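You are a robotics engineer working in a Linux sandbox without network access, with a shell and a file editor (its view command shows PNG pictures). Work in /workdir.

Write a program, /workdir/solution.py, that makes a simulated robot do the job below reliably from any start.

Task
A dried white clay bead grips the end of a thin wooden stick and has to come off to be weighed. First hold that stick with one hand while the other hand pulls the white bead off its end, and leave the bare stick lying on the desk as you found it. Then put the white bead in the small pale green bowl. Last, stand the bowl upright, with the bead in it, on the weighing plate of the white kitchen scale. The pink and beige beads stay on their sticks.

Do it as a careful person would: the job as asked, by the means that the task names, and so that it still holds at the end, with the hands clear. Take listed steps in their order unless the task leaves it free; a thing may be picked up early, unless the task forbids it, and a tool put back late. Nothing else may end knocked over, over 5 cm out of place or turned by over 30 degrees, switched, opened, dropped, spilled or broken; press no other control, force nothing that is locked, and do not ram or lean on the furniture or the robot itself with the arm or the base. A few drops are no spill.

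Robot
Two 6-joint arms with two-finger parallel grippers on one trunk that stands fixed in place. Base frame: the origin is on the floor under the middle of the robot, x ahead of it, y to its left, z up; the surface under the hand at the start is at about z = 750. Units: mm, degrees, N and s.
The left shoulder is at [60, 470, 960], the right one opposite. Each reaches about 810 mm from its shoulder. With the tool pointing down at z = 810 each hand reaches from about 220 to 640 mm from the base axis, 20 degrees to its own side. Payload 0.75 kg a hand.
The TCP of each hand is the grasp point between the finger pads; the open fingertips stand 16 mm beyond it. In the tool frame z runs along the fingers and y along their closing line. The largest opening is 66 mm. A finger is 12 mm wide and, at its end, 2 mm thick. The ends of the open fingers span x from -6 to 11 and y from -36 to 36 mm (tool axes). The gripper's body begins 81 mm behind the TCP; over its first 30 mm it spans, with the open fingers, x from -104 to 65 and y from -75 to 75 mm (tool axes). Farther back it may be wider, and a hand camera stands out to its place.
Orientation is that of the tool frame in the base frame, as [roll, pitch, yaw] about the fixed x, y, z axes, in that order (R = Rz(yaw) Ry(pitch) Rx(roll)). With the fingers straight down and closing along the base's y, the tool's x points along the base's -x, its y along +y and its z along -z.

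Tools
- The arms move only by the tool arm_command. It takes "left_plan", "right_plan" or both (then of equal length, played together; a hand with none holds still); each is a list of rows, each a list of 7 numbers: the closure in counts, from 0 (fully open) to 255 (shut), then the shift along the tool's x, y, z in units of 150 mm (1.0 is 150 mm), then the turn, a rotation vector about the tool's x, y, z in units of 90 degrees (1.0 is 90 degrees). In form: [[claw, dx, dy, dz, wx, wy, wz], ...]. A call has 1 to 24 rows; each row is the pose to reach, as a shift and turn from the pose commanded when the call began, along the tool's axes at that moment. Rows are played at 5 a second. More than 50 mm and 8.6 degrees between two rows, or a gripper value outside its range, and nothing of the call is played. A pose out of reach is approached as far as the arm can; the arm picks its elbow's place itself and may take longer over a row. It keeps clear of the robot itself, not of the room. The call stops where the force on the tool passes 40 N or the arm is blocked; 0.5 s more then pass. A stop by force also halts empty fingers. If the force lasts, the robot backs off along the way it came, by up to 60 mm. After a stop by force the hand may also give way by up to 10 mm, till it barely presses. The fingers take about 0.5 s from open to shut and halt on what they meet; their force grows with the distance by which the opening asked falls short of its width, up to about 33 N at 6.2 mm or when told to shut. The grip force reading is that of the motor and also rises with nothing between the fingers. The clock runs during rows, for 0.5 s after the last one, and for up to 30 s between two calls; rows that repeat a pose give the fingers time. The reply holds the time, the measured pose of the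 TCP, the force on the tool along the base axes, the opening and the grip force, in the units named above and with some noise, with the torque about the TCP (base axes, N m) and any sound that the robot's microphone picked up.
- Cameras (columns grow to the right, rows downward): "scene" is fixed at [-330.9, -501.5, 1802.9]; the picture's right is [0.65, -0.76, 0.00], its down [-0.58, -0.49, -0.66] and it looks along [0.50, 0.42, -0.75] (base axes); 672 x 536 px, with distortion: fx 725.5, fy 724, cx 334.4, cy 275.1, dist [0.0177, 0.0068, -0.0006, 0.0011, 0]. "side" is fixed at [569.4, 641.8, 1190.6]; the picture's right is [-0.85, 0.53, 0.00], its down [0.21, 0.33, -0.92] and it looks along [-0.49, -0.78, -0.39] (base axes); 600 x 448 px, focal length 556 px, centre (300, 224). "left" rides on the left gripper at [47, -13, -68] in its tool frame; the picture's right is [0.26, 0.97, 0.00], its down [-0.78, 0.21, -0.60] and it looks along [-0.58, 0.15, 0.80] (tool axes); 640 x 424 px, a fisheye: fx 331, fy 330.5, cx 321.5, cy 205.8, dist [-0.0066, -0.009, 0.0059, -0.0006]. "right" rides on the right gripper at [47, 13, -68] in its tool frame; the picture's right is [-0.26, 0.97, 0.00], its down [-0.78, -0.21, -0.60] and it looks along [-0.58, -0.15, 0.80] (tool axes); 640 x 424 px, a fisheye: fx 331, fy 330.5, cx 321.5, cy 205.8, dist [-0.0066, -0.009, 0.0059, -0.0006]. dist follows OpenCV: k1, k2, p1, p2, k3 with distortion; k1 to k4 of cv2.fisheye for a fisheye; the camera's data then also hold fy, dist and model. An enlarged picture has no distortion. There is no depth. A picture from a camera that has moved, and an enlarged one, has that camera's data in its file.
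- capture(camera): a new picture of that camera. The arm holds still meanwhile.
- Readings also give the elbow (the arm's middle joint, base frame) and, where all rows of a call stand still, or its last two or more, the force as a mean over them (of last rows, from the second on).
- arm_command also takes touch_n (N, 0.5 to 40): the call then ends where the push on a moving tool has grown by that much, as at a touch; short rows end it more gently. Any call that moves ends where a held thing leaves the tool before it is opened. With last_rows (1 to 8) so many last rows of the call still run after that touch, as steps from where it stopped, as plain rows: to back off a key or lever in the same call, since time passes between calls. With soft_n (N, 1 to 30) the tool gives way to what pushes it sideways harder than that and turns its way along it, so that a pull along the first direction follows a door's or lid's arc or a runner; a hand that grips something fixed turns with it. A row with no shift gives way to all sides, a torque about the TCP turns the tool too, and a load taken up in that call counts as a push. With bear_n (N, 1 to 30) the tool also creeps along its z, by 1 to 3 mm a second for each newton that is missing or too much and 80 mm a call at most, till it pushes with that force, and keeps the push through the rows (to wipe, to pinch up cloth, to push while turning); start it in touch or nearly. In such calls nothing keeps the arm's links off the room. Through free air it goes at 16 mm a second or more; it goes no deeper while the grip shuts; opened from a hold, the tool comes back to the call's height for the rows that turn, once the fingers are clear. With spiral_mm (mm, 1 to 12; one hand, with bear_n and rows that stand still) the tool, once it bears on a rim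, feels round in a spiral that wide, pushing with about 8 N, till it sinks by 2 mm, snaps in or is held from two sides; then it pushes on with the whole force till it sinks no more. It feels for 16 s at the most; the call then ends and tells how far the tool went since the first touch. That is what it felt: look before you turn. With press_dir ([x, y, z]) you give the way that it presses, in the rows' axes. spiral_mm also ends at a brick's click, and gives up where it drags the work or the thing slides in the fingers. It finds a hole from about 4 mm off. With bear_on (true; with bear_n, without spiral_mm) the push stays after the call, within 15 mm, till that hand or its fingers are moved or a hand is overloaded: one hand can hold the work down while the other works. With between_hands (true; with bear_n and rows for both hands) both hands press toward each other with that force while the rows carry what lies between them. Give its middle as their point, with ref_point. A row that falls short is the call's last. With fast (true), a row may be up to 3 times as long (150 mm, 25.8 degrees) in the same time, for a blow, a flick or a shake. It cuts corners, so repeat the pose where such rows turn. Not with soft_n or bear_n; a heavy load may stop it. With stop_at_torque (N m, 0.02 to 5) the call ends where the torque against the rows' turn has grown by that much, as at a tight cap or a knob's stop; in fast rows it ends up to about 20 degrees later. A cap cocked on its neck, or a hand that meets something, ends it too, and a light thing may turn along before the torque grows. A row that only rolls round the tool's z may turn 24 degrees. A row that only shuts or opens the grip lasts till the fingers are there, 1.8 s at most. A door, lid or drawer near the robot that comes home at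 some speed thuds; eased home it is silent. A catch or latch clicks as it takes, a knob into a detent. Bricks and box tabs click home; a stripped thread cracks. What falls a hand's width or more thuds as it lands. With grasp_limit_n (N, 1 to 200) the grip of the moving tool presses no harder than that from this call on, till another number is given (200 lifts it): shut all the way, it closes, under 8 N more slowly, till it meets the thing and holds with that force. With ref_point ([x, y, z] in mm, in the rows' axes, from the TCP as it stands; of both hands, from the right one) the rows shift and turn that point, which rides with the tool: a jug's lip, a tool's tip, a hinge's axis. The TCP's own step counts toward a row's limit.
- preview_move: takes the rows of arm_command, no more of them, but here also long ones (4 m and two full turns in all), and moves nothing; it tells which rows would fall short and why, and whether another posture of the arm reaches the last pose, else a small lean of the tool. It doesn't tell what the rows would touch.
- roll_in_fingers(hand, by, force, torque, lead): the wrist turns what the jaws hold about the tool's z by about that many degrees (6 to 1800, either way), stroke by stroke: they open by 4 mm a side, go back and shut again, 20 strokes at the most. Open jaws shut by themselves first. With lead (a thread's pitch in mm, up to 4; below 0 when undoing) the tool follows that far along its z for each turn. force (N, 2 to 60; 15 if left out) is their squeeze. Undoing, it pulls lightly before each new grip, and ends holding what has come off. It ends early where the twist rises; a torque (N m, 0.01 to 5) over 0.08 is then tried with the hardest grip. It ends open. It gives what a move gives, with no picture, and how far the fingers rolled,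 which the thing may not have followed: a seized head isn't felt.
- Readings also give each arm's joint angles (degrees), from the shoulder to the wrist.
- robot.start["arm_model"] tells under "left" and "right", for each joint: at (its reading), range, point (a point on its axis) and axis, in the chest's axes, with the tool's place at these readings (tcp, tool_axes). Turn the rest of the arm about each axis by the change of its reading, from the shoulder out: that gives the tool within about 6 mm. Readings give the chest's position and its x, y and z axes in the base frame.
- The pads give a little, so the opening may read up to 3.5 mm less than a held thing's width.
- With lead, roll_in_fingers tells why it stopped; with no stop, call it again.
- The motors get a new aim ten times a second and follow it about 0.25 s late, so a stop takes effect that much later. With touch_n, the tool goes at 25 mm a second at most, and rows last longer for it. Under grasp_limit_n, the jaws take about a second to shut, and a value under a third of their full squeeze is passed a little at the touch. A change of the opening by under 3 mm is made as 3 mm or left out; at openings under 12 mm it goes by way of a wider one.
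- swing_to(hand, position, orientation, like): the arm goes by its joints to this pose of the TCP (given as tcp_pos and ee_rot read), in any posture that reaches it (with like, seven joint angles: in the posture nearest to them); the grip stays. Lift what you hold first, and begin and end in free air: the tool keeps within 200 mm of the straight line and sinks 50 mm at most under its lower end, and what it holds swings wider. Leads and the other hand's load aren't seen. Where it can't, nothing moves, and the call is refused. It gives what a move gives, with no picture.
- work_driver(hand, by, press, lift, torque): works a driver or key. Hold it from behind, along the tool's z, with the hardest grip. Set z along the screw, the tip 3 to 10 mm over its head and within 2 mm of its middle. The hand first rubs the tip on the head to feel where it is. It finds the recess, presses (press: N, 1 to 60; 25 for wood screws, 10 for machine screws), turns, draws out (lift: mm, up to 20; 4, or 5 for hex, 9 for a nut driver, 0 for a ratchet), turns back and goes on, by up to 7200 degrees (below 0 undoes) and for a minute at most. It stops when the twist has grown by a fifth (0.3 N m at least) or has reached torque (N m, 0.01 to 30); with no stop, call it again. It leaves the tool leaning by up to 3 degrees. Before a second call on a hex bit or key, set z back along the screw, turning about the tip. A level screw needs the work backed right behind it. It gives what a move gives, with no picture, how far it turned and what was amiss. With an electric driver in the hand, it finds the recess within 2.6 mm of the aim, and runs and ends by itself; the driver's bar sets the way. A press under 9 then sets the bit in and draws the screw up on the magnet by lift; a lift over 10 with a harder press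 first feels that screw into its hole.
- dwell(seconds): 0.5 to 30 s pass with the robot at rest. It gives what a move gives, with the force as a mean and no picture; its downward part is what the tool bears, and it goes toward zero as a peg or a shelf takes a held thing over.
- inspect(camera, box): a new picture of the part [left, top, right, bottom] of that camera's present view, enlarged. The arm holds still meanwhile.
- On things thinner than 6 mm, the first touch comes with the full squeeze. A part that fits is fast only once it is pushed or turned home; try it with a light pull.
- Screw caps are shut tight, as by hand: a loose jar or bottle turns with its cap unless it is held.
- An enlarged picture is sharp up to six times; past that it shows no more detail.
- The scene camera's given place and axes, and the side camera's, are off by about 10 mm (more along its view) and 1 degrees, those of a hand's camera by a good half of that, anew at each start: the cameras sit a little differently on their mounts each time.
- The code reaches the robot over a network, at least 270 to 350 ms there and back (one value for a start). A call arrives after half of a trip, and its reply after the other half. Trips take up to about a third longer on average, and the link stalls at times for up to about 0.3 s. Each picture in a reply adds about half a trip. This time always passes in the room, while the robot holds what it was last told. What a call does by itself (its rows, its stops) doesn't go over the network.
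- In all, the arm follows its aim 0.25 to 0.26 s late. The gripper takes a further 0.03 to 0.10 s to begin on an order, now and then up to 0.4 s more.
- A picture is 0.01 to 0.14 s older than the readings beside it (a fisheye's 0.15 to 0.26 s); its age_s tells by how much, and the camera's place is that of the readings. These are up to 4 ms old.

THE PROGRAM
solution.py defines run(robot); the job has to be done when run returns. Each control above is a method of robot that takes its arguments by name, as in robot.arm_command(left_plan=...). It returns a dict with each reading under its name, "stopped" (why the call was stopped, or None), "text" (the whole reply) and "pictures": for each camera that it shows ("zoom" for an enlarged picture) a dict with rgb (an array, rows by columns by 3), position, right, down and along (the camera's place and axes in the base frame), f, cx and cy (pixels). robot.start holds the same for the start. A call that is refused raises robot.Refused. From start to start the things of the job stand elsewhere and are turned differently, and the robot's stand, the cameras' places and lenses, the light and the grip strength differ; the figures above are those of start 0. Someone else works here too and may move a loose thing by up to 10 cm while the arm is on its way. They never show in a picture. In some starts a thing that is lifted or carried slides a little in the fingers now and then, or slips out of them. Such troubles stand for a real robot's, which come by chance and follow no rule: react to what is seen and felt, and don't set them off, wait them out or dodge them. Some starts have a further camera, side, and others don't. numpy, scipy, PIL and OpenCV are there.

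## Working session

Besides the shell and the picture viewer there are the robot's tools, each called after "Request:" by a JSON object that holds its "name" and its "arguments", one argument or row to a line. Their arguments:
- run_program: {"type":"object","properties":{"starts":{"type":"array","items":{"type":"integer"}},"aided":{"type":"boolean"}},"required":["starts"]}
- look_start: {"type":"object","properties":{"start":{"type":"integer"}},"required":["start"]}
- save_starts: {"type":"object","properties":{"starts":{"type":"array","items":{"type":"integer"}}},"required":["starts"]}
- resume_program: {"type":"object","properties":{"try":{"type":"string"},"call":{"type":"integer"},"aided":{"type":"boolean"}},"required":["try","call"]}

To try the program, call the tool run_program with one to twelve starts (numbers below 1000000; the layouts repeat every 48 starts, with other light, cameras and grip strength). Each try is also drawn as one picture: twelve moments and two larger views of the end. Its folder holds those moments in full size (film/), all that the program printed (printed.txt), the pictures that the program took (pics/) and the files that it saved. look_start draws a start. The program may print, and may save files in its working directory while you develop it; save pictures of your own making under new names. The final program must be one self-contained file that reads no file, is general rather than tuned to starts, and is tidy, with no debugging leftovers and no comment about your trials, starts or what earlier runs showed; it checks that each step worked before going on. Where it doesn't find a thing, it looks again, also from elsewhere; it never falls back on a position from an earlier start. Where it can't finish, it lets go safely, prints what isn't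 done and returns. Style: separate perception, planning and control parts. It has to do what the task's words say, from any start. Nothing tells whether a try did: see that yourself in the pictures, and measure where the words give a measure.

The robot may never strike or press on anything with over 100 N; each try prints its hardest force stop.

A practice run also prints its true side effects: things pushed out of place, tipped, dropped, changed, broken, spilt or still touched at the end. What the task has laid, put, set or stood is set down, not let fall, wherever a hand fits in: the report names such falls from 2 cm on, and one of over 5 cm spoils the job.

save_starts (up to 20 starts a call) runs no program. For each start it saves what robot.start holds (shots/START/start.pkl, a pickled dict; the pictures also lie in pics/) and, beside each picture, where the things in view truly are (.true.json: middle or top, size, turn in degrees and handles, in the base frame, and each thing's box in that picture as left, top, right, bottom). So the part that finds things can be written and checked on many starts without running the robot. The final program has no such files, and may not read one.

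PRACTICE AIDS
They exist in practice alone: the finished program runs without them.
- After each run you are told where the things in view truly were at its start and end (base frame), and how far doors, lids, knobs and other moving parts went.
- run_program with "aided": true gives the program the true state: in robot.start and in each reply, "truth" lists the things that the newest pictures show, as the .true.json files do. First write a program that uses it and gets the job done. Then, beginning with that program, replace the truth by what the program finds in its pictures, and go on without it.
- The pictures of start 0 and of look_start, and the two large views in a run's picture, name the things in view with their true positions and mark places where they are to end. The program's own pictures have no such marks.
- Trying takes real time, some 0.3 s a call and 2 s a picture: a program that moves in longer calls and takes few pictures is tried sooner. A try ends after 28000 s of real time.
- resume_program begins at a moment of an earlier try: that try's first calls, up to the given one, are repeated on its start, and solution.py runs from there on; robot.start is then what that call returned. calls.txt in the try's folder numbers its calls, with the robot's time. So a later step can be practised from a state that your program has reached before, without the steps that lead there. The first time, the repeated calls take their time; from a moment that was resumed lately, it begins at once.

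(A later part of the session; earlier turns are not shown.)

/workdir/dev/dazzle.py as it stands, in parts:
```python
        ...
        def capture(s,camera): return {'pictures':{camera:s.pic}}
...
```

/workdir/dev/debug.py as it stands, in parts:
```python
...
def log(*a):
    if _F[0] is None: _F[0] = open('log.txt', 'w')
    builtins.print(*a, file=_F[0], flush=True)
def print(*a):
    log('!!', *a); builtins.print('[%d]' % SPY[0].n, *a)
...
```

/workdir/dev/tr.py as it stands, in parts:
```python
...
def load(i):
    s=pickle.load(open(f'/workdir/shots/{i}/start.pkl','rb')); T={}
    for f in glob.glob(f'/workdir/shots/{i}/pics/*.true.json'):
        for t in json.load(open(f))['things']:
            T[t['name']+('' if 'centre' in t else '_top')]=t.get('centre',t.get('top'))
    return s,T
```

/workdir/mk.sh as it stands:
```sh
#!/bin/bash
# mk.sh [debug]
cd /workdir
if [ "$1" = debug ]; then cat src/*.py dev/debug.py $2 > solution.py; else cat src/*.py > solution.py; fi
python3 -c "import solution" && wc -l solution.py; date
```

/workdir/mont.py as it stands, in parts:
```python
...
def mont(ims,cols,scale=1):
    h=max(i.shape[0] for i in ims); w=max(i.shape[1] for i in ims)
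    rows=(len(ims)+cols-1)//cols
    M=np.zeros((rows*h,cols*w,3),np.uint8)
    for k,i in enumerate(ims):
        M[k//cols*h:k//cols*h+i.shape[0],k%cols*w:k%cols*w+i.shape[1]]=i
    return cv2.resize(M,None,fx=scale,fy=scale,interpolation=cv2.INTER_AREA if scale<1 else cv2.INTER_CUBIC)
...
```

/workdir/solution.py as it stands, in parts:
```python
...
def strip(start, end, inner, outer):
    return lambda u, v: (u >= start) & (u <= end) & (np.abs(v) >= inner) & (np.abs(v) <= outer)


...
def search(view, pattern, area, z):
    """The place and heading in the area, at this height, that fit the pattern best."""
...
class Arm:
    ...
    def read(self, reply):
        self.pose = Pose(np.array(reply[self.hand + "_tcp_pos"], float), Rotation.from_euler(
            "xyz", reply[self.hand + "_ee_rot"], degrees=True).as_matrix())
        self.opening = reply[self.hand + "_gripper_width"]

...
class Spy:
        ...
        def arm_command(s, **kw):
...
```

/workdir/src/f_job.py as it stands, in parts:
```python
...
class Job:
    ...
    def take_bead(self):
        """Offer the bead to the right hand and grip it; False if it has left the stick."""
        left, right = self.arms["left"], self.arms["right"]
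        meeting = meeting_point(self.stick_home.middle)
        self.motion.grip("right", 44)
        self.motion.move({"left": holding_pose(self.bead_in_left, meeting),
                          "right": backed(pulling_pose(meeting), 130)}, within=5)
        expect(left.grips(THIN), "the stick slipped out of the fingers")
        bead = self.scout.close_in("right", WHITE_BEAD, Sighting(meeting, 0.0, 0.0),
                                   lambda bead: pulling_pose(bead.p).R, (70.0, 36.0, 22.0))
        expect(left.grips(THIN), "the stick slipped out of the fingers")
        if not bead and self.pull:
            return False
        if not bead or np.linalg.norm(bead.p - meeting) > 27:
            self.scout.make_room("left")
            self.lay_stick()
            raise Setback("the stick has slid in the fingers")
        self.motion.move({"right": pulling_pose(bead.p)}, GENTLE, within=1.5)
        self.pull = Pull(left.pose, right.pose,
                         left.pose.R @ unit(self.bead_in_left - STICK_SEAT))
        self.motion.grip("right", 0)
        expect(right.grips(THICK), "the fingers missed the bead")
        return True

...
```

```bash
cd /workdir; grep -v ' mv t=' runs/033_start203/log.txt | sed -n '22,125p' | cut -c1-140
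```

```text
   44 see bare stick [373.8  48.7 750.3] h 19.0 fit 0.80 out 0.80 [0. 0.] 
>> put_bead
!! FAULT bead_way
   47 see bowl [339.6 -57.5 777.8] h 0.0 fit 0.52 out 0.46 [-1.  -0.1] 
   49 see bowl [338.6 -57.2 778.5] h 0.0 fit 0.52 out 0.42 [-1.3 -0.4] 
!! While trying to put the bead in the bowl: the bead slipped out of the fingers.
>> put_bead
>> fetch_bead
   52 grip right (66.0,) w 65.9 g 0.1
   54 see bowl [346.7 -58.  786.7] h 0.0 fit 0.76 out 1.00 [-3.2 -0.3] 
   54 grip right (66.0,) w 65.9 g 0.0
   56 see bowl [341.1 -56.3 782.4] h 0.0 fit 0.77 out 0.94 [-3.5  0.6] 
   57 grip left (66.0,) w 65.3 g 0.2
   59 MISS white bead [436.8 -99.7 783. ] h 0.0 fit 0.21 out 0.31 [0. 0.] [ 434.2 -103.8  778.5]
   61 grip right (66.0,) w 65.9 g 0.1
   63 see white bead [ 372.5 -148.1  762.6] h 0.0 fit 0.93 out 1.00 [0. 0.] 
   65 see white bead [ 366.7 -146.8  760.5] h 0.0 fit 0.93 out 1.00 [0. 0.] 
   66 MISS stick with the white bead [ 366.8 -145.9  755.6] h 56.0 fit 0.19 out 0.00 [0. 0.] [ 368.7 -146.3  760.5]
   67 grip right (40,) w 39.8 g 0.0
   69 see white bead [ 362.4 -145.4  760.5] h 0.0 fit 0.91 out 1.00 [0. 0.] 
   71 see white bead [ 360.9 -144.7  760.5] h 0.0 fit 0.89 out 1.00 [0. 0.] 
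   76 grip right (0,) w 19.3 g 28.0
   79 see bowl [336.9 -56.  781.2] h 0.0 fit 0.50 out 0.37 [-1.8 -0. ] 
   82 measure_bowl [333.8 -56.5 780.6] d [-3.1 -0.5 -0.5] out 0.36 [-2.5 -0.8]
   83 grip right (30,) w 30.2 g 0.1
   86 grip right (66.0,) w 66.1 g 0.1
   88 see bowl [347.7 -57.6 786.1] h 0.0 fit 0.69 out 1.00 [-3.6 -0.2] 
>> weigh_bowl
   88 grip right (66.0,) w 66.1 g 0.0
   90 see bowl [348.5 -57.9 786. ] h 0.0 fit 0.69 out 1.00 [-3.2  0.1] 
   92 grip left (66.0,) w 65.3 g 0.1
   94 see scale [369.4 258.7 764.3] h -3.0 fit 0.75 out 0.85 [0. 0.] 
   95 see scale [398.1 253.5 772.9] h 0.9 fit 0.70 out 0.70 [0. 0.] 
   95 grip left (66.0,) w 65.3 g 0.1
   97 see scale [374.3 256.  764.8] h -2.8 fit 0.73 out 0.62 [0. 0.] 
>> pick_bowl left
   99 see bowl [335.2 -54.1 783.5] h 0.0 fit 0.66 out 0.88 [ 1.7 -1.9] 
  101 see bowl [336.8 -57.  783.8] h 0.0 fit 0.68 out 1.00 [ 1.4 -1.9] 
  102 grip left (22,) w 21.6 g 0.1
  106 see bowl [334.8 -57.9 782.7] h 0.0 fit 0.58 out 0.78 [ 1.6 -1.9] 
  109 grip left (0, 14.0) w 4.7 g 15.5
  112 measure_bowl [333.2 -57.7 798.7] d [-1.3 -0.7 -1.7] out 0.62 [ 0.3 -0.7]
>> carry_bowl [374.3 256.  768. ]
  115 measure_bowl [359.1 133.7 805.8] d [0.4 0.3 1.1] out 0.52 [ 0.3 -0.4]
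  117 measure_bowl [358.5 134.3 819.4] d [ 0.  -0.2 -0.1] out 0.50 [ 0.5 -0.9]
  119 measure_bowl [374.7 252.4 815.1] d [ 0.1 -2.5 -6.9] out 0.44 [2.2 0.7]
  vacated 0.001
>> set_bowl_down
  124 grip left (18,) w 18.4 g 0.1
  126 grip left (66.0,) w 66.1 g 0.0
  128 see bowl [369.  264.1 797.1] h 0.0 fit 0.78 out 0.82 [ 2.3 -1.6] 
  128 grip left (66.0,) w 66.1 g 0.2
  130 see bowl [373.4 261.7 798.8] h 0.0 fit 0.80 out 0.66 [ 2.8 -2. ] 
!! While trying to stand the bowl on the scale: the bead is not in the bowl.
>> put_bead
>> fetch_bead
  130 grip left (66.0,) w 66.1 g 0.1
  132 see bowl [368.4 263.3 796.7] h 0.0 fit 0.79 out 0.83 [ 2.4 -1.7] 
  132 grip left (66.0,) w 66.1 g 0.1
  134 see bowl [373.6 261.6 798.8] h 0.0 fit 0.80 out 0.62 [ 2.8 -1.7] 
  134 grip left (66.0,) w 66.1 g 0.0
  136 MISS white bead [457.7 369.9 773.3] h 0.0 fit 0.65 out 0.39 [0. 0.] [449.9 371.2 778.5]
  138 grip right (66.0,) w 66.1 g 0.0
  140 see white bead [ 249.4 -306.2  760.5] h 0.0 fit 0.92 out 1.00 [0. 0.] 
>> relay_bowl left [ 249.4 -306.2  760.5]
  141 grip left (66.0,) w 66.1 g 0.1
>> pick_bowl left
  145 see bowl [377.5 268.4 801.5] h 0.0 fit 0.81 out 0.73 [ 1.8 -3. ] 
  147 see bowl [380.  267.  801.1] h 0.0 fit 0.76 out 0.70 [ 1.3 -3.6] 
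  148 grip left (22,) w 22.1 g 0.0
  150 see bowl [380.9 265.3 799.8] h 0.0 fit 0.68 out 0.50 [ 0.8 -3.3] 
  152 grip left (0, 14.0) w 5.4 g 14.3
  154 measure_bowl [380.4 266.5 814.7] d [-0.9  1.7 -4. ] out 0.29 [ 0.5 -1. ]
>> carry_bowl [295. 100. 750.]
  156 measure_bowl [297.6 101.5 798.5] d [ 0.4 -0.3 -0.1] out 0.54 [ 0.7 -1.9]
>> set_bowl_down
  159 grip left (18,) w 18.5 g 0.1
  164 see white bead [ 242.1 -302.8  760.5] h 0.0 fit 0.90 out 1.00 [0. 0.] 
  165 MISS stick with the white bead [ 242.3 -301.5  752.9] h 212.0 fit 0.23 out 0.00 [0. 0.] [ 239.6 -300.8  760.5]
  166 grip right (40,) w 40.0 g 0.0
  168 see white bead [ 238.  -299.9  760.5] h 0.0 fit 0.89 out 1.00 [0. 0.] 
  170 see white bead [ 236.  -298.4  760.5] h 0.0 fit 0.88 out 1.00 [0. 0.] 
  173 grip right (0,) w 20.7 g 28.2
  176 see bowl [284.4 103.4 782.9] h 0.0 fit 0.45 out 0.38 [-2.3 -1.2] 
  178 see bowl [283.5 102.9 784.1] h 0.0 fit 0.45 out 0.36 [-1.5 -1.1] 
  182 measure_bowl [283.  102.  781.8] d [-0.5 -1.  -2.3] out 0.30 [-2.6 -0.7]
  183 grip right (30,) w 30.1 g 0.0
  186 grip right (66.0,) w 66.1 g 0.0
  188 see bowl [298.1 103.1 787.5] h 0.0 fit 0.69 out 1.00 [-3.7 -1. ] 
>> weigh_bowl
  190 grip left (66.0,) w 66.1 g 0.1
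  192 see bowl [285.1 106.1 780.7] h 0.0 fit 0.70 out 1.00 [ 1.6 -2.3] 
  192 grip left (66.0,) w 66.1 g 0.0
  194 see scale [369.1 257.7 763.2] h -2.9 fit 0.79 out 0.97 [0. 0.] 
  195 see scale [397.5 253.  771.4] h 0.6 fit 0.71 out 0.72 [0. 0.] 
  195 grip left (66.0,) w 66.1 g 0.0
  197 see scale [374.6 255.4 765.1] h -2.8 fit 0.73 out 0.61 [0. 0.] 
>> pick_bowl left
  199 see bowl [285.9  99.1 784.6] h 0.0 fit 0.69 out 1.00 [ 2.2 -1.2] 
  201 see bowl [288.8  96.9 784.6] h 0.0 fit 0.67 out 1.00 [ 2.4 -1.3] 
  202 grip left (22,) w 22.1 g 0.0
  204 see bowl [286.7  95.3 782.5] h 0.0 fit 0.57 out 0.77 [ 2.3 -1.1] 
  207 grip left (0, 14.0) w 4.3 g 14.9
  209 measure_bowl [284.7  97.3 799.9] d [-0.7  1.5  1.4] out 0.61 [ 1.3 -0.7]
```

```bash
cd /workdir; sed -n '/ 101 see bowl/,/ 128 see/p' runs/033_start203/log.txt | cut -c1-150; python3 - <<'E'
import cv2,pickle,glob,mont
ims=[]
for run,ns in (('033_start203',(90,101,106,112,115,119)),):
    L=pickle.load(open(f'runs/{run}/log.pkl','rb'))
    files=[f for f in sorted(glob.glob(f'runs/{run}/pics/*.png')) if not f.split('/')[-1].startswith('000')]
    caps=[n for n,name,kw,rep in L if name=='capture']
    for n in ns: ims.append(cv2.imread(files[caps.index(n)]))
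    for n,name,kw,rep in L:
        if 106<=n<=112 and name=='arm_command': print(n,rep['text'][:600].replace('\n',' | '))
cv2.imwrite('/tmp/m.png',mont.mont(ims,3,0.8))
E
```

```text
  101 see bowl [336.8 -57.  783.8] h 0.0 fit 0.68 out 1.00 [ 1.4 -1.9] 
  102 grip left (22,) w 21.6 g 0.1
  105 mv t=173 l [357.1 -12.7 814. ] e [-0.6 -0.2 -0.3] F [14.1, -18.6, -4.8] w 21.6 q [-53 -31  54 -18  61 -26]
  106 see bowl [334.8 -57.9 782.7] h 0.0 fit 0.58 out 0.78 [ 1.6 -1.9] 
  108 mv t=177 l [351.5 -22.7 784.2] e [ 0.1 -1.   1.7] F [2.0, -2.3, 6.1] w 21.6 q [-54 -28  53 -18  58 -26]
  109 grip left (0, 14.0) w 4.7 g 15.5
  111 mv t=182 l [351.2 -21.8 802. ] e [-0.3  0.9 -1.2] F [14.8, -20.7, -6.9] w 4.9 q [-54 -30  53 -17  60 -27]
  112 measure_bowl [333.2 -57.7 798.7] d [-1.3 -0.7 -1.7] out 0.62 [ 0.3 -0.7]
>> carry_bowl [374.3 256.  768. ]
  114 mv t=187 l [356.4 173.5 807.4] e [-0.2 -0.9  2.5] F [3.1, -2.4, 5.4] w 4.5 q [-39 -57 103 -24  33 -31]
  115 measure_bowl [359.1 133.7 805.8] d [0.4 0.3 1.1] out 0.52 [ 0.3 -0.4]
  116 mv t=189 l [355.7 174.3 821.7] e [-0.6  0.2 -0.1] F [-1.1, 1.4, -10.9] w 4.5 q [-39 -59 102 -21  36 -33]
  117 measure_bowl [358.5 134.3 819.4] d [ 0.  -0.2 -0.1] out 0.50 [ 0.5 -0.9]
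  118 mv t=193 l [364.8 293.8 823.8] e [ 0.1 -1.1  1.9] F [9.6, -5.0, -8.7] w 3.4 q [-22 -67 117 -27  33 -21]
  119 measure_bowl [374.7 252.4 815.1] d [ 0.1 -2.5 -6.9] out 0.44 [2.2 0.7]
  vacated 0.001
>> set_bowl_down
  121 mv t=196 l [363.7 296.  809. ] e [-0.8 -1.3  1.2] F [2.0, -1.0, 7.6] w 3.4 q [-22 -65 118 -28  30 -19]
  122 mv t=197 l [364.6 295.8 808.2] e [ 0.1 -1.5  3.4] F [0.2, 0.0, 13.1] w 3.4 q [-22 -65 118 -29  30 -18]
  124 grip left (18,) w 18.4 g 0.1
  125 mv t=202 l [361.8 307.8 851.8] e [ 0.5 -0.8  0.7] F [1.4, -1.4, -10.7] w 18.4 q [-20 -73 117 -24  37 -22]
  126 grip left (66.0,) w 66.1 g 0.0
  127 mv t=207 l [322.7 290.8 963.6] e [-0.2  1.1 -0.6] F [0.3, -0.1, -9.9] w 66.1 q [-34 -83 103   0  70   0]
  128 see bowl [369.  264.1 797.1] h 0.0 fit 0.78 out 0.82 [ 2.3 -1.6] 
107 t: 175.6 | left_tcp_pos: [353.3, -23.1, 790.0] | left_ee_rot: [-162.8, -1.7, 159.9] | left_force: [-11.2, 17.7, 4.3] | left_ft_torque: [0.36, 0.2, -0.19] | left_gripper_width: 21.6 | left_grasp_force: 0.0 | left_joint angles: [54.1, 50.6, 0.0, 63.7, 17.9, 58.5, 25.7] | left_elbow: [217.9, 252.0, 1104.0] | right_tcp_pos: [308.6, -338.1, 931.3] | right_ee_rot: [179.2, 0.5, -152.3] | right_force: [5.4, 4.0, -2.5] | right_ft_torque: [-0.09, 0.11, -0.03] | right_gripper_width: 66.1 | right_grasp_force: 0.0 | right_joint angles: [27.3, -9.0, 0.0, 125.7, 0.9, 62.9, -0.8] | right_elbow: [70.0, -465.1, 1265.8] | left joints allow a tur
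108 t: 177.0 | left_tcp_pos: [351.5, -22.7, 784.2] | left_ee_rot: [-163.0, -1.8, 160.0] | left_force: [2.0, -2.3, 6.1] | left_ft_torque: [0.23, 0.26, -0.12] | left_gripper_width: 21.6 | left_grasp_force: 0.1 | left_joint angles: [54.2, 51.1, 0.0, 64.0, 17.9, 58.0, 25.8] | left_elbow: [217.9, 250.0, 1102.1] | right_tcp_pos: [308.6, -338.1, 931.3] | right_ee_rot: [179.2, 0.5, -152.3] | right_force: [5.3, 2.3, -2.0] | right_ft_torque: [-0.09, 0.09, 0.0] | right_gripper_width: 66.1 | right_grasp_force: 0.1 | right_joint angles: [27.3, -9.1, 0.0, 125.7, 0.9, 62.9, -0.8] | right_elbow: [70.0, -465.1, 1265.8] | left joints allow a turn a
109 t: 179.2 | left_tcp_pos: [351.0, -22.5, 782.5] | left_ee_rot: [-163.3, -1.9, 160.1] | left_force: [-8.6, 12.9, 4.5] | left_mean force: [-5.31, 7.96, 4.86] | left_ft_torque: [-0.33, -0.25, 0.1] | left_gripper_width: 4.7 | left_grasp_force: 15.5 | left_joint angles: [54.3, 51.2, 0.0, 63.9, 17.5, 58.0, 26.2] | left_elbow: [218.1, 250.1, 1101.0] | right_tcp_pos: [308.6, -338.1, 931.5] | right_ee_rot: [179.2, 0.6, -152.3] | right_force: [5.0, 3.3, -1.6] | right_mean force: [5.29, 3.19, -2.16] | right_ft_torque: [-0.06, 0.01, -0.02] | right_gripper_width: 66.1 | right_grasp_force: 0.0 | right_joint angles: [27.3, -9.1, 0.0, 125.7, 0
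110 t: 180.7 | left_tcp_pos: [350.2, -21.3, 794.3] | left_ee_rot: [-163.6, -2.5, 159.9] | left_force: [-1.2, 1.1, -9.5] | left_ft_torque: [-0.34, -0.2, 0.11] | left_gripper_width: 4.7 | left_grasp_force: 15.3 | left_joint angles: [54.3, 50.3, 0.0, 63.4, 17.3, 60.2, 26.7] | left_elbow: [216.9, 252.1, 1105.9] | right_tcp_pos: [308.6, -338.1, 931.6] | right_ee_rot: [179.2, 0.6, -152.3] | right_force: [4.8, 2.8, -1.3] | right_ft_torque: [-0.07, 0.02, -0.03] | right_gripper_width: 66.1 | right_grasp_force: 0.1 | right_joint angles: [27.3, -9.1, 0.0, 125.7, 0.9, 62.9, -0.8] | right_elbow: [70.0, -465.1, 1265.8] | left joints allow a tur
111 t: 182.1 | left_tcp_pos: [351.2, -21.8, 802.0] | left_ee_rot: [-163.1, -1.8, 160.1] | left_force: [14.8, -20.7, -6.9] | left_ft_torque: [0.38, 0.23, -0.16] | left_gripper_width: 4.9 | left_grasp_force: 4.8 | left_joint angles: [54.2, 49.2, 0.0, 64.0, 17.3, 59.8, 26.7] | left_elbow: [215.1, 254.0, 1111.0] | right_tcp_pos: [308.6, -338.1, 931.7] | right_ee_rot: [179.2, 0.6, -152.3] | right_force: [5.0, 2.9, -2.5] | right_ft_torque: [-0.02, 0.05, -0.01] | right_gripper_width: 66.1 | right_grasp_force: 0.0 | right_joint angles: [27.3, -9.1, 0.0, 125.7, 0.9, 62.9, -0.8] | right_elbow: [70.0, -465.1, 1265.8] | left joints allow a tu
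```

View /tmp/m.png

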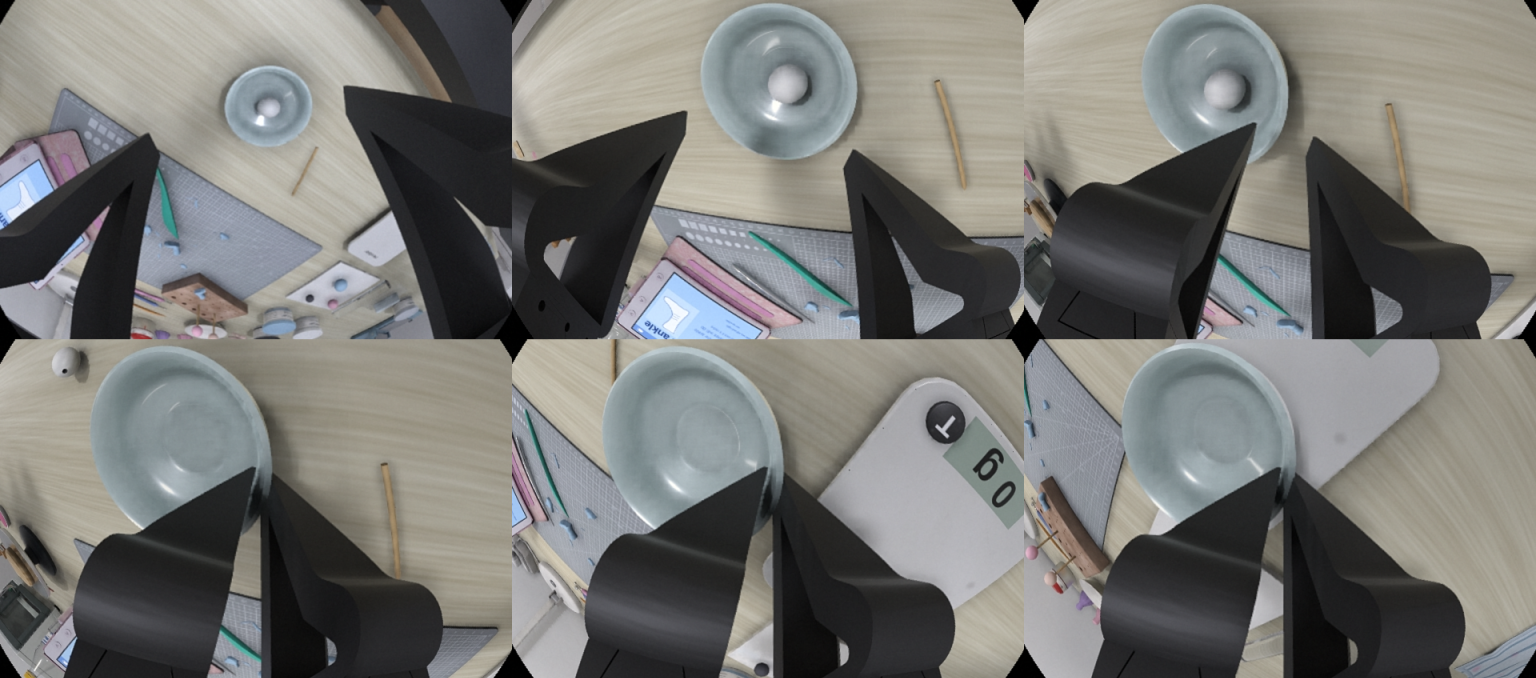

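```bash
cd /workdir; for b in $(ls runs | cut -c1-3 | sort -u); do n=$(cat runs/${b}_*/log.txt 2>/dev/null | grep -c '>> pick_bowl'); m=$(cat runs/${b}_*/log.txt 2>/dev/null | grep -c '(0, 14.0)'); t=$(grep -l 'on the scale: the bead is not in' runs/${b}_*/printed.txt 2>/dev/null | tr '\n' ' '); echo "$b runs $(ls -d runs/${b}_* | wc -l) picks $n moderate $m toss: $t"; done; cat runs/033_start203/calls.txt | sed -n '104,113p' | cut -c1-200; cat dev/exp_base.py | head -40
```

```text
004 runs 1 picks 0 moderate 0 toss: 
005 runs 2 picks 0 moderate 0 toss: 
006 runs 6 picks 0 moderate 0 toss: 
007 runs 1 picks 0 moderate 0 toss: 
008 runs 1 picks 0 moderate 0 toss: 
009 runs 12 picks 0 moderate 0 toss: runs/009_start12/printed.txt 
010 runs 8 picks 14 moderate 0 toss: runs/010_start2/printed.txt 
011 runs 12 picks 22 moderate 0 toss: runs/011_start17/printed.txt 
012 runs 6 picks 12 moderate 0 toss: runs/012_start30/printed.txt runs/012_start31/printed.txt 
013 runs 1 picks 0 moderate 0 toss: 
014 runs 1 picks 0 moderate 0 toss: 
015 runs 1 picks 0 moderate 0 toss: 
016 runs 6 picks 15 moderate 0 toss: 
017 runs 6 picks 11 moderate 0 toss: runs/017_start32/printed.txt runs/017_start38/printed.txt 
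018 runs 1 picks 0 moderate 0 toss: 
019 runs 1 picks 0 moderate 0 toss: 
020 runs 12 picks 31 moderate 31 toss: 
021 runs 12 picks 0 moderate 0 toss: 
022 runs 12 picks 0 moderate 0 toss: 
028 runs 4 picks 9 moderate 8 toss: 
029 runs 1 picks 0 moderate 0 toss: 
030 runs 3 picks 4 moderate 4 toss: 
031 runs 1 picks 3 moderate 2 toss: 
032 runs 8 picks 12 moderate 12 toss: 
033 runs 6 picks 11 moderate 11 toss: runs/033_start203/printed.txt 
104 171.7 s arm_command
105 172.9 s arm_command
106 173.2 s capture
107 175.6 s arm_command
108 177.0 s arm_command
109 179.2 s arm_command
110 180.7 s arm_command
111 182.1 s arm_command
112 182.4 s capture
113 186.2 s arm_command
import numpy as np, cv2, pickle, time, os
from scipy.spatial.transform import Rotation as Rot
np.set_printoptions(precision=1, suppress=True, linewidth=150)
def Rof(rpy): return Rot.from_euler('xyz', rpy, degrees=True).as_matrix()
def RZ(a): return Rot.from_euler('z',a,degrees=True).as_matrix()
def RV(v): return Rot.from_rotvec(np.asarray(v,float),degrees=True).as_matrix()
def LOG(R): return Rot.from_matrix(R).as_rotvec(degrees=True)
DOWN=np.diag([-1.,1,-1])
class X:
    def __init__(s,robot):
        s.r=robot; s.last=robot.start; s.claw={'left':0,'right':0}; s.shots=[]
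        s.cmd={h:s.pose(h) for h in s.claw}
    def pose(s,h): return np.array(s.last[h+'_tcp_pos'],float),Rof(s.last[h+'_ee_rot'])
    def go(s,goals,step=30,astep=7,hold=1,tag='',**kw):
        n=1; D={}
        for h,(p,R) in goals.items():
            p0,R0=s.cmd[h]; d=R0.T@(np.array(p,float)-p0); w=LOG(R0.T@R); D[h]=(d,w)
            n=max(n,int(np.ceil(np.linalg.norm(d)/step)),int(np.ceil(np.linalg.norm(w)/astep)))
        if n+hold>24:
            mid={h:(s.cmd[h][0]+s.cmd[h][1]@D[h][0]/2,s.cmd[h][1]@RV(D[h][1]/2)) for h in goals}
            s.go(mid,step,astep,0,tag,**kw); return s.go(goals,step,astep,hold,tag,**kw)
        plans={h+'_plan':[[s.claw[h],*(d*min(k,n)/n/150),*(w*min(k,n)/n/90)] for k in range(1,n+hold+1)] for h,(d,w) in D.items()}
        plans={k:[[float(x) for x in r] for r in v] for k,v in plans.items()}
        s.last=s.r.arm_command(**plans,**kw)
        for h,(p,R) in goals.items(): s.cmd[h]=(np.array(p,float),R)
        s.show(goals,tag); return s.last
    def show(s,hands,tag=''):
        for h in hands:
            p,R=s.pose(h); L=s.last
            print(f"{tag:8s} t={L['t']:.1f} {h[0]} p",p,'err',p-s.cmd[h][0],'rot',LOG(R@s.cmd[h][1].T),'F',L[h+'_force'],'w',L[h+'_gripper_width'],'g',L[h+'_grasp_force'],'q',np.round(L[h+'_joint angles']).astype(int),L['stopped'] or '')
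    def grip(s,h,c,n=3,**kw):
        s.claw[h]=c; return s.go({h:s.cmd[h]},hold=n-1,tag='grip',**kw)
    def cap(s,*cams,tag=''):
        for c in cams:
            r=s.r.capture(camera=c); s.shots.append((tag,c,r))
        return r
    def save(s):
        pickle.dump((s.r.start,s.shots),open('shots.pkl','wb'))
def truth(r,name):
    for t in r['truth']:
```

```bash
cd /workdir; for r in runs/01[34589]_*; do echo "== $r"; head -c 2500 $r/printed.txt | cut -c1-170; done; ls dev/*.py /tmp/*.py
```

```text
== runs/013_start30
91 153.7 [374.1, -224.2, 780.5] 4.1 33.0 []
92 155.2 [373.2, -225.9, 796.0] 3.8 33.1 []
93 156.4 [374.4, -223.8, 798.6] 3.8 32.8 []
95 159.7 [333.8, -110.6, 800.7] 3.8 33.3 []
97 162.0 [334.2, -107.5, 784.3] 3.8 33.0 []
98 163.0 [334.7, -107.0, 784.6] 3.8 33.1 []
99 164.5 [334.7, -106.5, 784.8] 17.8 0.0 []
== runs/014_start30
91 155.0 [373.2, -223.8, 779.2] 5.0 6.9 []
92 156.5 [372.7, -225.4, 795.4] 5.0 6.7 []
93 157.7 [374.6, -224.1, 799.2] 5.0 7.0 []
95 160.9 [333.9, -110.8, 800.6] 5.0 6.4 []
97 163.1 [334.2, -107.5, 781.2] 5.0 5.9 []
98 164.2 [334.1, -107.5, 781.3] 5.0 6.6 []
99 165.6 [334.5, -107.0, 782.7] 18.0 0.0 []
== runs/015_start17
101 175.5 [268.6, -82.2, 791.5] 4.1 6.6 []
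102 177.0 [267.2, -76.8, 796.7] 4.1 6.5 []
103 179.4 [269.0, -82.9, 811.8] 0.0 16.4 []
105 182.9 [287.3, 55.6, 800.3] 0.0 16.4 []
106 184.3 [287.8, 58.7, 797.2] 0.0 15.7 []
108 186.4 [287.0, 59.6, 814.9] 0.0 16.1 []
110 190.3 [321.0, 222.3, 821.2] 0.0 16.2 []
111 191.7 [321.7, 224.9, 819.0] 0.0 16.8 []
114 194.7 [322.9, 224.4, 800.6] 0.0 16.4 []
115 196.1 [322.6, 224.7, 797.3] 0.0 16.8 []
116 197.2 [322.4, 224.8, 797.3] 0.0 16.1 []
117 198.9 [322.7, 224.7, 797.5] 18.0 0.0 []
== runs/018_start30
91 154.5 [373.5, -223.6, 779.5] 4.6 13.5 []
92 156.0 [373.0, -225.1, 795.9] 4.6 13.4 []
93 157.2 [374.4, -224.0, 799.4] 4.6 13.7 []
95 160.4 [333.7, -110.8, 800.4] 4.6 13.2 []
97 162.6 [334.1, -107.4, 781.7] 4.6 12.7 []
98 163.7 [334.1, -107.4, 781.4] 4.6 13.4 []
99 165.3 [335.0, -107.3, 782.4] 17.5 0.0 []
== runs/019_start17
101 175.1 [268.6, -82.3, 791.6] 3.7 12.5 []
102 176.7 [266.8, -77.6, 797.9] 3.7 12.5 []
103 178.0 [269.5, -81.7, 809.3] 3.7 12.6 []
105 181.6 [288.0, 53.2, 812.0] 3.7 12.6 []
106 182.9 [288.5, 55.2, 810.6] 3.7 12.9 []
108 185.0 [287.2, 56.8, 826.3] 3.7 13.0 []
110 188.9 [321.7, 219.5, 830.0] 3.7 12.4 []
111 190.3 [322.9, 222.9, 828.8] 3.7 13.3 []
114 193.4 [323.7, 221.6, 809.4] 3.7 13.4 []
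115 194.6 [323.6, 221.4, 806.6] 3.7 13.0 []
116 195.8 [322.5, 221.8, 806.4] 3.7 12.4 []
117 197.5 [322.4, 222.0, 806.6] 17.7 0.1 []
/tmp/a.py
/tmp/exp1.py
/tmp/fault.py
/tmp/k.py
/tmp/newtint.py
/tmp/oldtint.py
/tmp/solution_keep.py
/tmp/t.py
/tmp/t1.py
/tmp/t10.py
/tmp/t11.py
/tmp/t12.py
/tmp/t13.py
/tmp/t2.py
/tmp/t3.py
/tmp/t4.py
/tmp/t5.py
/tmp/t6.py
/tmp/t7.py
/tmp/t8.py
/tmp/t9.py
dev/bowls.py
dev/burnt.py
dev/calls.py
dev/dazzle.py
dev/debug.py
dev/dzview.py
dev/exp_base.py
dev/leads3.py
dev/lib.py
dev/loose3.py
dev/margins.py
dev/mkbowls.py
dev/mkfault.py
dev/mkreplay.py
dev/replay.py
dev/scan.py
dev/show.py
dev/solution_v2_24of24.py
dev/t_coarse.py
dev/t_fine.py
dev/t_tint.py
dev/tr.py
```

```bash
cd /workdir; cat > /tmp/toss_base.py <<'E'
import numpy as np
def state(robot, tag, cam='left'):
    r = robot.capture(camera=cam)
    T = {(t['name'], 'centre' in t): t for t in r['truth']}
    bowl, bead = T.get(('bead bowl', True)), T.get(('white clay bead', True))
    print(tag, 't %.1f' % r.get('t', 0), 'bowl', bowl and (bowl['centre'], bowl.get('tilt'), bowl.get('yaw')), 'bead', bead and (np.array(bead['centre']) - (bowl['centre'] if bowl else 0)).tolist())
def claw(robot, openings, hand='left', **kw):
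    r = robot.arm_command(**{hand + '_plan': [[255 * (1 - o / 66), 0, 0, 0, 0, 0, 0] for o in openings]}, **kw)
    print('  claw', openings, kw, 't %.1f' % r['t'], r[hand + '_tcp_pos'], 'w', r[hand + '_gripper_width'], 'g', r[hand + '_grasp_force'], r['stopped'])
E
cat /tmp/toss_base.py - > solution.py <<'E'
def run(robot):
    state(robot, 'before')
    claw(robot, [0, 0, 0], grasp_limit_n=14)
    for k in range(4): state(robot, 'after')
E
```

```text
(no output)
```

Request:
{"name": "resume_program", "arguments": {
  "try": "runs/033_start203",
  "call": 108,
  "aided": true
}}

```text
start 203: the program ran to its end; ended at 182 s after 6 calls; force stops 0; side effects: bead bowl is still touched; picture: runs/034_start203/film.png
truly, at the start (base frame, mm): white bead stick middle [383.0, 36.0, 756.0], turned -90.0 degrees; white clay bead middle [346.0, 21.0, 760.0], turned -90.0 degrees; bead bowl top [337.0, -66.0, 757.0], turned 151.0 degrees; bead bowl middle [337.0, -66.0, 767.0], turned 151.0 degrees; kitchen scale pan top [378.0, 250.0, 768.0], turned -90.0 degrees; kitchen scale tare button middle [297.0, 211.0, 769.0], slid to -0.0 (shut 0.0, open 2.0); kitchen scale middle [360.0, 250.0, 759.0], turned -90.0 degrees; blue clay ball middle [515.0, 285.0, 769.0]; white work tile middle [545.0, 310.0, 753.0], turned -88.0 degrees; black clay ball middle [588.0, 275.0, 765.0]; pink clay ball middle [580.0, 345.0, 768.0]; clear clay roller middle [545.0, 413.0, 762.0], turned -89.0 degrees; pointed clay offcut middle [535.0, 21.0, 755.0]; clay trimming middle [505.0, -44.0, 754.0], turned -90.0 degrees; clear rolling paddle middle [515.0, 495.0, 767.0], turned -94.0 degrees; green modelling tool middle [533.0, -78.0, 756.0], turned 37.0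 degrees
truly, at the end (base frame, mm): white bead stick middle [381.0, 35.0, 752.0], turned -68.0 degrees; white clay bead middle [329.0, -51.0, 768.0], turned 104.0 degrees; bead bowl top [335.0, -65.0, 758.0], turned 147.0 degrees; bead bowl middle [335.0, -65.0, 768.0], turned 147.0 degrees; kitchen scale pan top [378.0, 250.0, 768.0], turned -90.0 degrees; clay trimming middle [505.0, -44.0, 754.0], turned -90.0 degrees; green modelling tool middle [533.0, -78.0, 756.0], turned 37.0 degrees; pointed clay offcut middle [535.0, 21.0, 755.0]; kitchen scale tare button middle [297.0, 211.0, 769.0], slid to -0.0 (shut 0.0, open 2.0); clay trimming middle [601.0, -59.0, 753.0], turned -90.0 degrees; creased clay boot middle [603.0, -28.0, 758.0]; steel detail rod middle [594.0, -120.0, 756.0], turned 36.0 degrees; big clay offcut middle [602.0, -77.0, 755.0]; grey craft mat middle [615.0, -49.0, 751.0], turned -90.0 degrees; clay trimming middle [624.0, -42.0, 754.0], turned -90.0 degrees; kitchen scale middle [360.0, 250.0, 759.0], turned -90.0 degrees
truly, parts that move: kitchen scale tare button slides from 0 (shut) to 2 (open) mm: -0 at the start, -0 to -0 on the way, -0 at the end; turntable plate turns from 0 (shut) to 360 (open) degrees: -0 at the start, -0 to -0 on the way, -0 at the end; tablet back key slides from 0 (shut) to 1 (open) mm: -0 at the start, -0 to -0 on the way, -0 at the end; tablet next key slides from 0 (shut) to 1 (open) mm: -0 at the start, -0 to -0 on the way, -0 at the end; tablet power key slides from 0 (shut) to 1 (open) mm: -0 at the start, -0 to -0 on the way, -0 at the end
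before t 0.0 bowl ([337.0, -66.0, 767.0], 0, 151.0) bead [3.0, 4.0, 0.0]
  claw [0, 0, 0] {'grasp_limit_n': 14} t 179.7 [351.2, -22.7, 782.5] w 4.7 g 15.8 None
after t 0.0 bowl ([335.0, -65.0, 768.0], 3, 147.0) bead [-6.0, 14.0, 0.0]
after t 0.0 bowl ([335.0, -65.0, 768.0], 3, 147.0) bead [-6.0, 14.0, 0.0]
after t 0.0 bowl ([335.0, -65.0, 768.0], 3, 147.0) bead [-6.0, 14.0, 0.0]
after t 0.0 bowl ([335.0, -65.0, 768.0], 3, 147.0) bead [-6.0, 14.0, 0.0]
```

```bash
cd /workdir; ./mk.sh; python3 - <<'E'
import pickle,glob
for f in sorted(glob.glob('runs/0[23]*/log.pkl')):
    L=pickle.load(open(f,'rb')); prev={}
    for n,name,kw,rep in L:
        if name!='arm_command': continue
        for h in ('left','right'):
            if h+'_plan' in kw: prev[h,'claw']=(prev.get((h,'claw'),(0,0))[1],round(kw[h+'_plan'][-1][0]))
            g,w=rep[h+'_grasp_force'],rep[h+'_gripper_width']
            c=prev.get((h,'claw'),(0,0))
            if c==(255,255) and h in prev and (g<0.6*prev[h][0] or abs(w-prev[h][1])>0.7):
                print(f[5:-8],n,h,'force %.1f->%.1f width %.1f->%.1f'%(prev[h][0],g,prev[h][1],w),rep['stopped'] or '', [l for l in rep['text'].split('\n') if 'sound' in l.lower() or 'heard' in l.lower()])
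            prev[h]=(g,w)
E
python3 - <<'E'
import pickle
L=pickle.load(open('/workdir/runs/033_start203/log.pkl','rb'))
for n,name,kw,rep in L:
    if n in (109,110,111,113): print(n,len(kw.get('left_plan',[])),[k for k in rep if 'sound' in k],rep['text'][-420:].replace('\n',' | '))
E
```

```text
1459 solution.py
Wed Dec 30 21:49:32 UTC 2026
020_start32 89 left force 14.9->11.9 width 7.6->5.4  []
020_start32 190 left force 14.3->11.5 width 4.5->3.8  []
020_start32 286 left force 11.7->13.0 width 5.1->3.8  []
020_start32 465 right force 14.5->16.5 width 10.7->6.9  []
020_start32 469 right force 16.8->20.6 width 6.8->7.9  []
020_start40 106 left force 14.9->12.9 width 5.9->5.2  []
020_start43 72 right force 13.3->12.2 width 4.5->3.8  []
020_start44 72 right force 12.8->12.4 width 5.0->3.9  []
028_start248 117 right force 15.7->13.8 width 6.7->5.9  []
028_start52837 200 left force 13.8->12.6 width 6.0->5.2  []
028_start52837 305 left force 22.5->18.8 width 7.6->6.4  []
032_start106 88 left force 14.4->25.8 width 3.3->0.0 stopped in row 9 (left hand): the held thing left the tool; the commanded pose is now the measured one []
033_start201 31 right force 33.2->24.7 width 16.2->0.0  []
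033_start203 46 right force 27.9->22.2 width 16.0->0.0  []
033_start203 111 left force 15.3->4.8 width 4.7->4.9  []
033_start203 118 left force 14.4->13.4 width 4.5->3.4  []
033_start203 153 left force 14.3->11.6 width 5.4->4.5  []
033_start206 21 left force 26.0->20.5 width 2.4->0.0  []
033_start210 30 right force 33.0->26.1 width 15.9->0.0  []
033_start213 37 left force 31.0->24.4 width 2.7->0.0  []
109 3 [] 2.3] | right_force: [5.0, 3.3, -1.6] | right_mean force: [5.29, 3.19, -2.16] | right_ft_torque: [-0.06, 0.01, -0.02] | right_gripper_width: 66.1 | right_grasp_force: 0.0 | right_joint angles: [27.3, -9.1, 0.0, 125.7, 0.9, 62.9, -0.8] | right_elbow: [70.0, -465.1, 1265.8] | left joints allow a turn about the tool's z of: [200.0, -150.0] | chest position: [-0.1, 0.0, 959.9] | chest axes: [[1.0, 0.0, 0.0], [0.0, 1.0, 0.0], [0.0, 0.0, 1.0]]
110 3 []  931.6] | right_ee_rot: [179.2, 0.6, -152.3] | right_force: [4.8, 2.8, -1.3] | right_ft_torque: [-0.07, 0.02, -0.03] | right_gripper_width: 66.1 | right_grasp_force: 0.1 | right_joint angles: [27.3, -9.1, 0.0, 125.7, 0.9, 62.9, -0.8] | right_elbow: [70.0, -465.1, 1265.8] | left joints allow a turn about the tool's z of: [200.0, -140.0] | chest position: [-0.1, 0.0, 959.9] | chest axes: [[1.0, 0.0, 0.0], [0.0, 1.0, 0.0], [0.0, 0.0, 1.0]]
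111 2 []  931.7] | right_ee_rot: [179.2, 0.6, -152.3] | right_force: [5.0, 2.9, -2.5] | right_ft_torque: [-0.02, 0.05, -0.01] | right_gripper_width: 66.1 | right_grasp_force: 0.0 | right_joint angles: [27.3, -9.1, 0.0, 125.7, 0.9, 62.9, -0.8] | right_elbow: [70.0, -465.1, 1265.8] | left joints allow a turn about the tool's z of: [200.0, -140.0] | chest position: [-0.1, 0.0, 959.9] | chest axes: [[1.0, 0.0, 0.0], [0.0, 1.0, 0.0], [0.0, 0.0, 1.0]]
113 13 []  931.9] | right_ee_rot: [179.2, 0.7, -152.3] | right_force: [4.4, 3.2, -1.7] | right_ft_torque: [-0.05, 0.05, -0.02] | right_gripper_width: 66.1 | right_grasp_force: 0.0 | right_joint angles: [27.3, -9.2, 0.0, 125.7, 0.9, 62.9, -0.8] | right_elbow: [70.0, -465.1, 1265.8] | left joints allow a turn about the tool's z of: [200.0, -140.0] | chest position: [-0.1, 0.0, 959.9] | chest axes: [[1.0, 0.0, 0.0], [0.0, 1.0, 0.0], [0.0, 0.0, 1.0]]
```

```bash
cd /workdir; python3 - <<'E'
import pickle
L=pickle.load(open('/workdir/runs/033_start203/log.pkl','rb'))
kw=[kw for n,name,kw,rep in L if n==111][0]
open('/workdir/solution.py','w').write(open('/tmp/toss_base.py').read()+'''
def run(robot):
    state(robot, 'before')
    r = robot.arm_command(**%r)
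    print(r['t'], r['left_tcp_pos'], r['left_gripper_width'], r['left_grasp_force'])
    for k in range(3):
        state(robot, 'after')
        r = robot.dwell(seconds=0.5); print(r['t'], r['left_gripper_width'], r['left_grasp_force'])
'''%kw)
print(kw)
E
```

```text
{'left_plan': [[255.0, 0.012040098358657804, 0.005413530145931579, 0.003835144474438721, 0.0024035418647951243, 0.0006354124190412349, -0.0035488555697208556], [255.0, 0.008759289674832249, -0.0025861772171232407, -0.015768944168526547, 0.004771361664141165, -0.0021223265371286154, 0.00019497686241366319]]}
```

Request:
{"name": "resume_program", "arguments": {
  "try": "runs/033_start203",
  "call": 110,
  "aided": true
}}

```text
start 203: the program ran to its end; ended at 188 s after 8 calls; force stops 0; side effects: bead bowl is still touched; picture: runs/035_start203/film.png
truly, at the start (base frame, mm): white bead stick middle [383.0, 36.0, 756.0], turned -90.0 degrees; white clay bead middle [346.0, 21.0, 760.0], turned -90.0 degrees; bead bowl top [337.0, -66.0, 757.0], turned 151.0 degrees; bead bowl middle [337.0, -66.0, 767.0], turned 151.0 degrees; kitchen scale pan top [378.0, 250.0, 768.0], turned -90.0 degrees; kitchen scale tare button middle [297.0, 211.0, 769.0], slid to -0.0 (shut 0.0, open 2.0); kitchen scale middle [360.0, 250.0, 759.0], turned -90.0 degrees; blue clay ball middle [515.0, 285.0, 769.0]; white work tile middle [545.0, 310.0, 753.0], turned -88.0 degrees; black clay ball middle [588.0, 275.0, 765.0]; pink clay ball middle [580.0, 345.0, 768.0]; clear clay roller middle [545.0, 413.0, 762.0], turned -89.0 degrees; pointed clay offcut middle [535.0, 21.0, 755.0]; clay trimming middle [505.0, -44.0, 754.0], turned -90.0 degrees; clear rolling paddle middle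 [515.0, 495.0, 767.0], turned -94.0 degrees; green modelling tool middle [533.0, -78.0, 756.0], turned 37.0 degrees
truly, at the end (base frame, mm): white bead stick middle [381.0, 35.0, 752.0], turned -68.0 degrees; white clay bead middle [334.0, -56.0, 787.0], turned 87.0 degrees; bead bowl top [335.0, -64.0, 777.0], turned 147.0 degrees; bead bowl middle [335.0, -64.0, 786.0], turned 147.0 degrees; kitchen scale pan top [378.0, 250.0, 768.0], turned -90.0 degrees; clay trimming middle [505.0, -44.0, 754.0], turned -90.0 degrees; green modelling tool middle [533.0, -78.0, 756.0], turned 37.0 degrees; pointed clay offcut middle [535.0, 21.0, 755.0]; kitchen scale tare button middle [297.0, 211.0, 769.0], slid to -0.0 (shut 0.0, open 2.0); creased clay boot middle [603.0, -28.0, 758.0]; clay trimming middle [601.0, -59.0, 753.0], turned -90.0 degrees; steel detail rod middle [594.0, -120.0, 756.0], turned 36.0 degrees; big clay offcut middle [602.0, -77.0, 755.0]; grey craft mat middle [615.0, -49.0, 751.0], turned -90.0 degrees; kitchen scale middle [360.0, 250.0, 759.0], turned -90.0 degrees; clay trimming middle [624.0, -42.0, 754.0], turned -90.0 degrees
truly, parts that move: kitchen scale tare button slides from 0 (shut) to 2 (open) mm: -0 at the start, -0 to -0 on the way, -0 at the end
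before t 0.0 bowl ([333.0, -63.0, 779.0], 2, 146.0) bead [0.0, 7.0, 0.0]
182.3 [351.2, -21.9, 800.7] 4.7 15.9
after t 0.0 bowl ([334.0, -64.0, 785.0], 2, 147.0) bead [0.0, 7.0, 0.0]
184.1 4.7 15.3
after t 0.0 bowl ([334.0, -64.0, 786.0], 2, 147.0) bead [0.0, 7.0, 0.0]
185.9 4.5 16.0
after t 0.0 bowl ([335.0, -64.0, 786.0], 2, 147.0) bead [-1.0, 8.0, 0.0]
187.7 4.5 16.0
```

```bash
cd /workdir; ./mk.sh
```

```text
1459 solution.py
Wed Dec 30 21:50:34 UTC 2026
```

```bash
cd /workdir; sed -i 's/raise Setback("the stick has slid in the fingers")/raise Setback("the bead does not show where it is offered")/' src/f_job.py; ./mk.sh; python3 - <<'E'
import ast,re,collections
s=open('solution.py').read(); t=ast.parse(s)
loads=collections.Counter()
for n in ast.walk(t):
    if isinstance(n,ast.Name) and isinstance(n.ctx,ast.Load): loads[n.id]+=1
    if isinstance(n,ast.Attribute) and isinstance(n.ctx,ast.Load): loads[n.attr]+=1
defs=[]
for n in ast.walk(t):
    if isinstance(n,(ast.FunctionDef,ast.ClassDef)): defs.append(n.name)
    if isinstance(n,ast.Name) and isinstance(n.ctx,ast.Store): defs.append(n.id)
    if isinstance(n,ast.Attribute) and isinstance(n.ctx,ast.Store): defs.append(n.attr)
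print('unused',sorted({d for d in defs if not loads[d]}))
for f in ast.walk(t):
    if isinstance(f,ast.FunctionDef):
        used={n.id for n in ast.walk(f) if isinstance(n,ast.Name) and isinstance(n.ctx,ast.Load)}
        u=[a.arg for a in f.args.args if a.arg not in used and a.arg!='self']+[n.id for n in ast.walk(f) if isinstance(n,ast.Name) and isinstance(n.ctx,ast.Store) and n.id not in used and n.id!='_']
        if u: print('unused in',f.name,u)
print('long',[i+1 for i,l in enumerate(s.split('\n')) if len(l)>100])
print([l.strip() for l in s.split('\n') if re.search(r'\b(open|import|pickle|truth|debug|trial|TODO|print)\b',l)])
E
grep -n '#' solution.py | grep -iv '=====\|----' | cut -c1-130; cp solution.py dev/solution_v3.py; md5sum solution.py
```

```text
1459 solution.py
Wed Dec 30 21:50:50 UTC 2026
unused ['_']
long []
['from collections import namedtuple', 'import cv2', 'import numpy as np', 'from scipy.optimize import least_squares', 'from scipy.spatial.transform import Rotation', 'print("Not done: %s." % self.steps[step])', 'print("While trying to %s: %s." % (purpose, setback))', '"""Lower whatever the hand still holds till it rests, and open the fingers."""']
13:# The things of the job.
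22:# The robot.
87:# Perception
90:# A colour is (lightness, blueness, greenness), made from the logarithms of the channels.
93:# The materials' colours less the desk's, and how common they are on it.
98:# How far a burnt-out pixel bears out these statements; it fully agrees with the others.
101:# The colours that the desk itself may have in a camera.
290:# What a thing looks like from above: which material shows in which region (u along the
291:# thing's heading, v across) and how much that counts; then the height at which it is
292:# seen, the grid step, the pattern's radius and the headings to try.
480:# A thing is seen where its pattern scores `fit` and its measured outline scores `outline`;
481:# it is not looked for farther ahead than `back`.
597:# Planning
603:# Joints: waist, upper arm's dip, elbow's bend, forearm's roll, wrist's pitch, hand's spin.
606:# Outer corners of the gripper's body, its long end first, and its camera's place (tool frame).
611:# Where in the fingers each thing is held.
617:# Things are carried low, so that a slip does little harm; empty hands travel higher.
619:# How far from its shoulder a hand takes the bowl, and how far it does so with ease.
811:# Control
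814:# How far friction leaves each joint behind its command.
818:# Shut fingers that stay this far apart hold something, or hold the bead.
820:# Limits of the grip force. Fingers that snap shut on the bowl's wall can toss the bead out.
1104:# The job
1109:# A stick on the desk: the point under its middle, and the way that its pointed end lies.
1111:# The hands' poses when both had hold, and the direction in which the bead comes off.
1113:# The bowl in a hand: the rim's centre in the tool frame; the hand's axes, the rim's height
1114:# and the point under the bowl when it was taken; the point that it is over now.
1390:        # The bowl can slide along the pads, but not across them.
52c9cc55404f6e0d6813b5c0fb3b1119  solution.py
```

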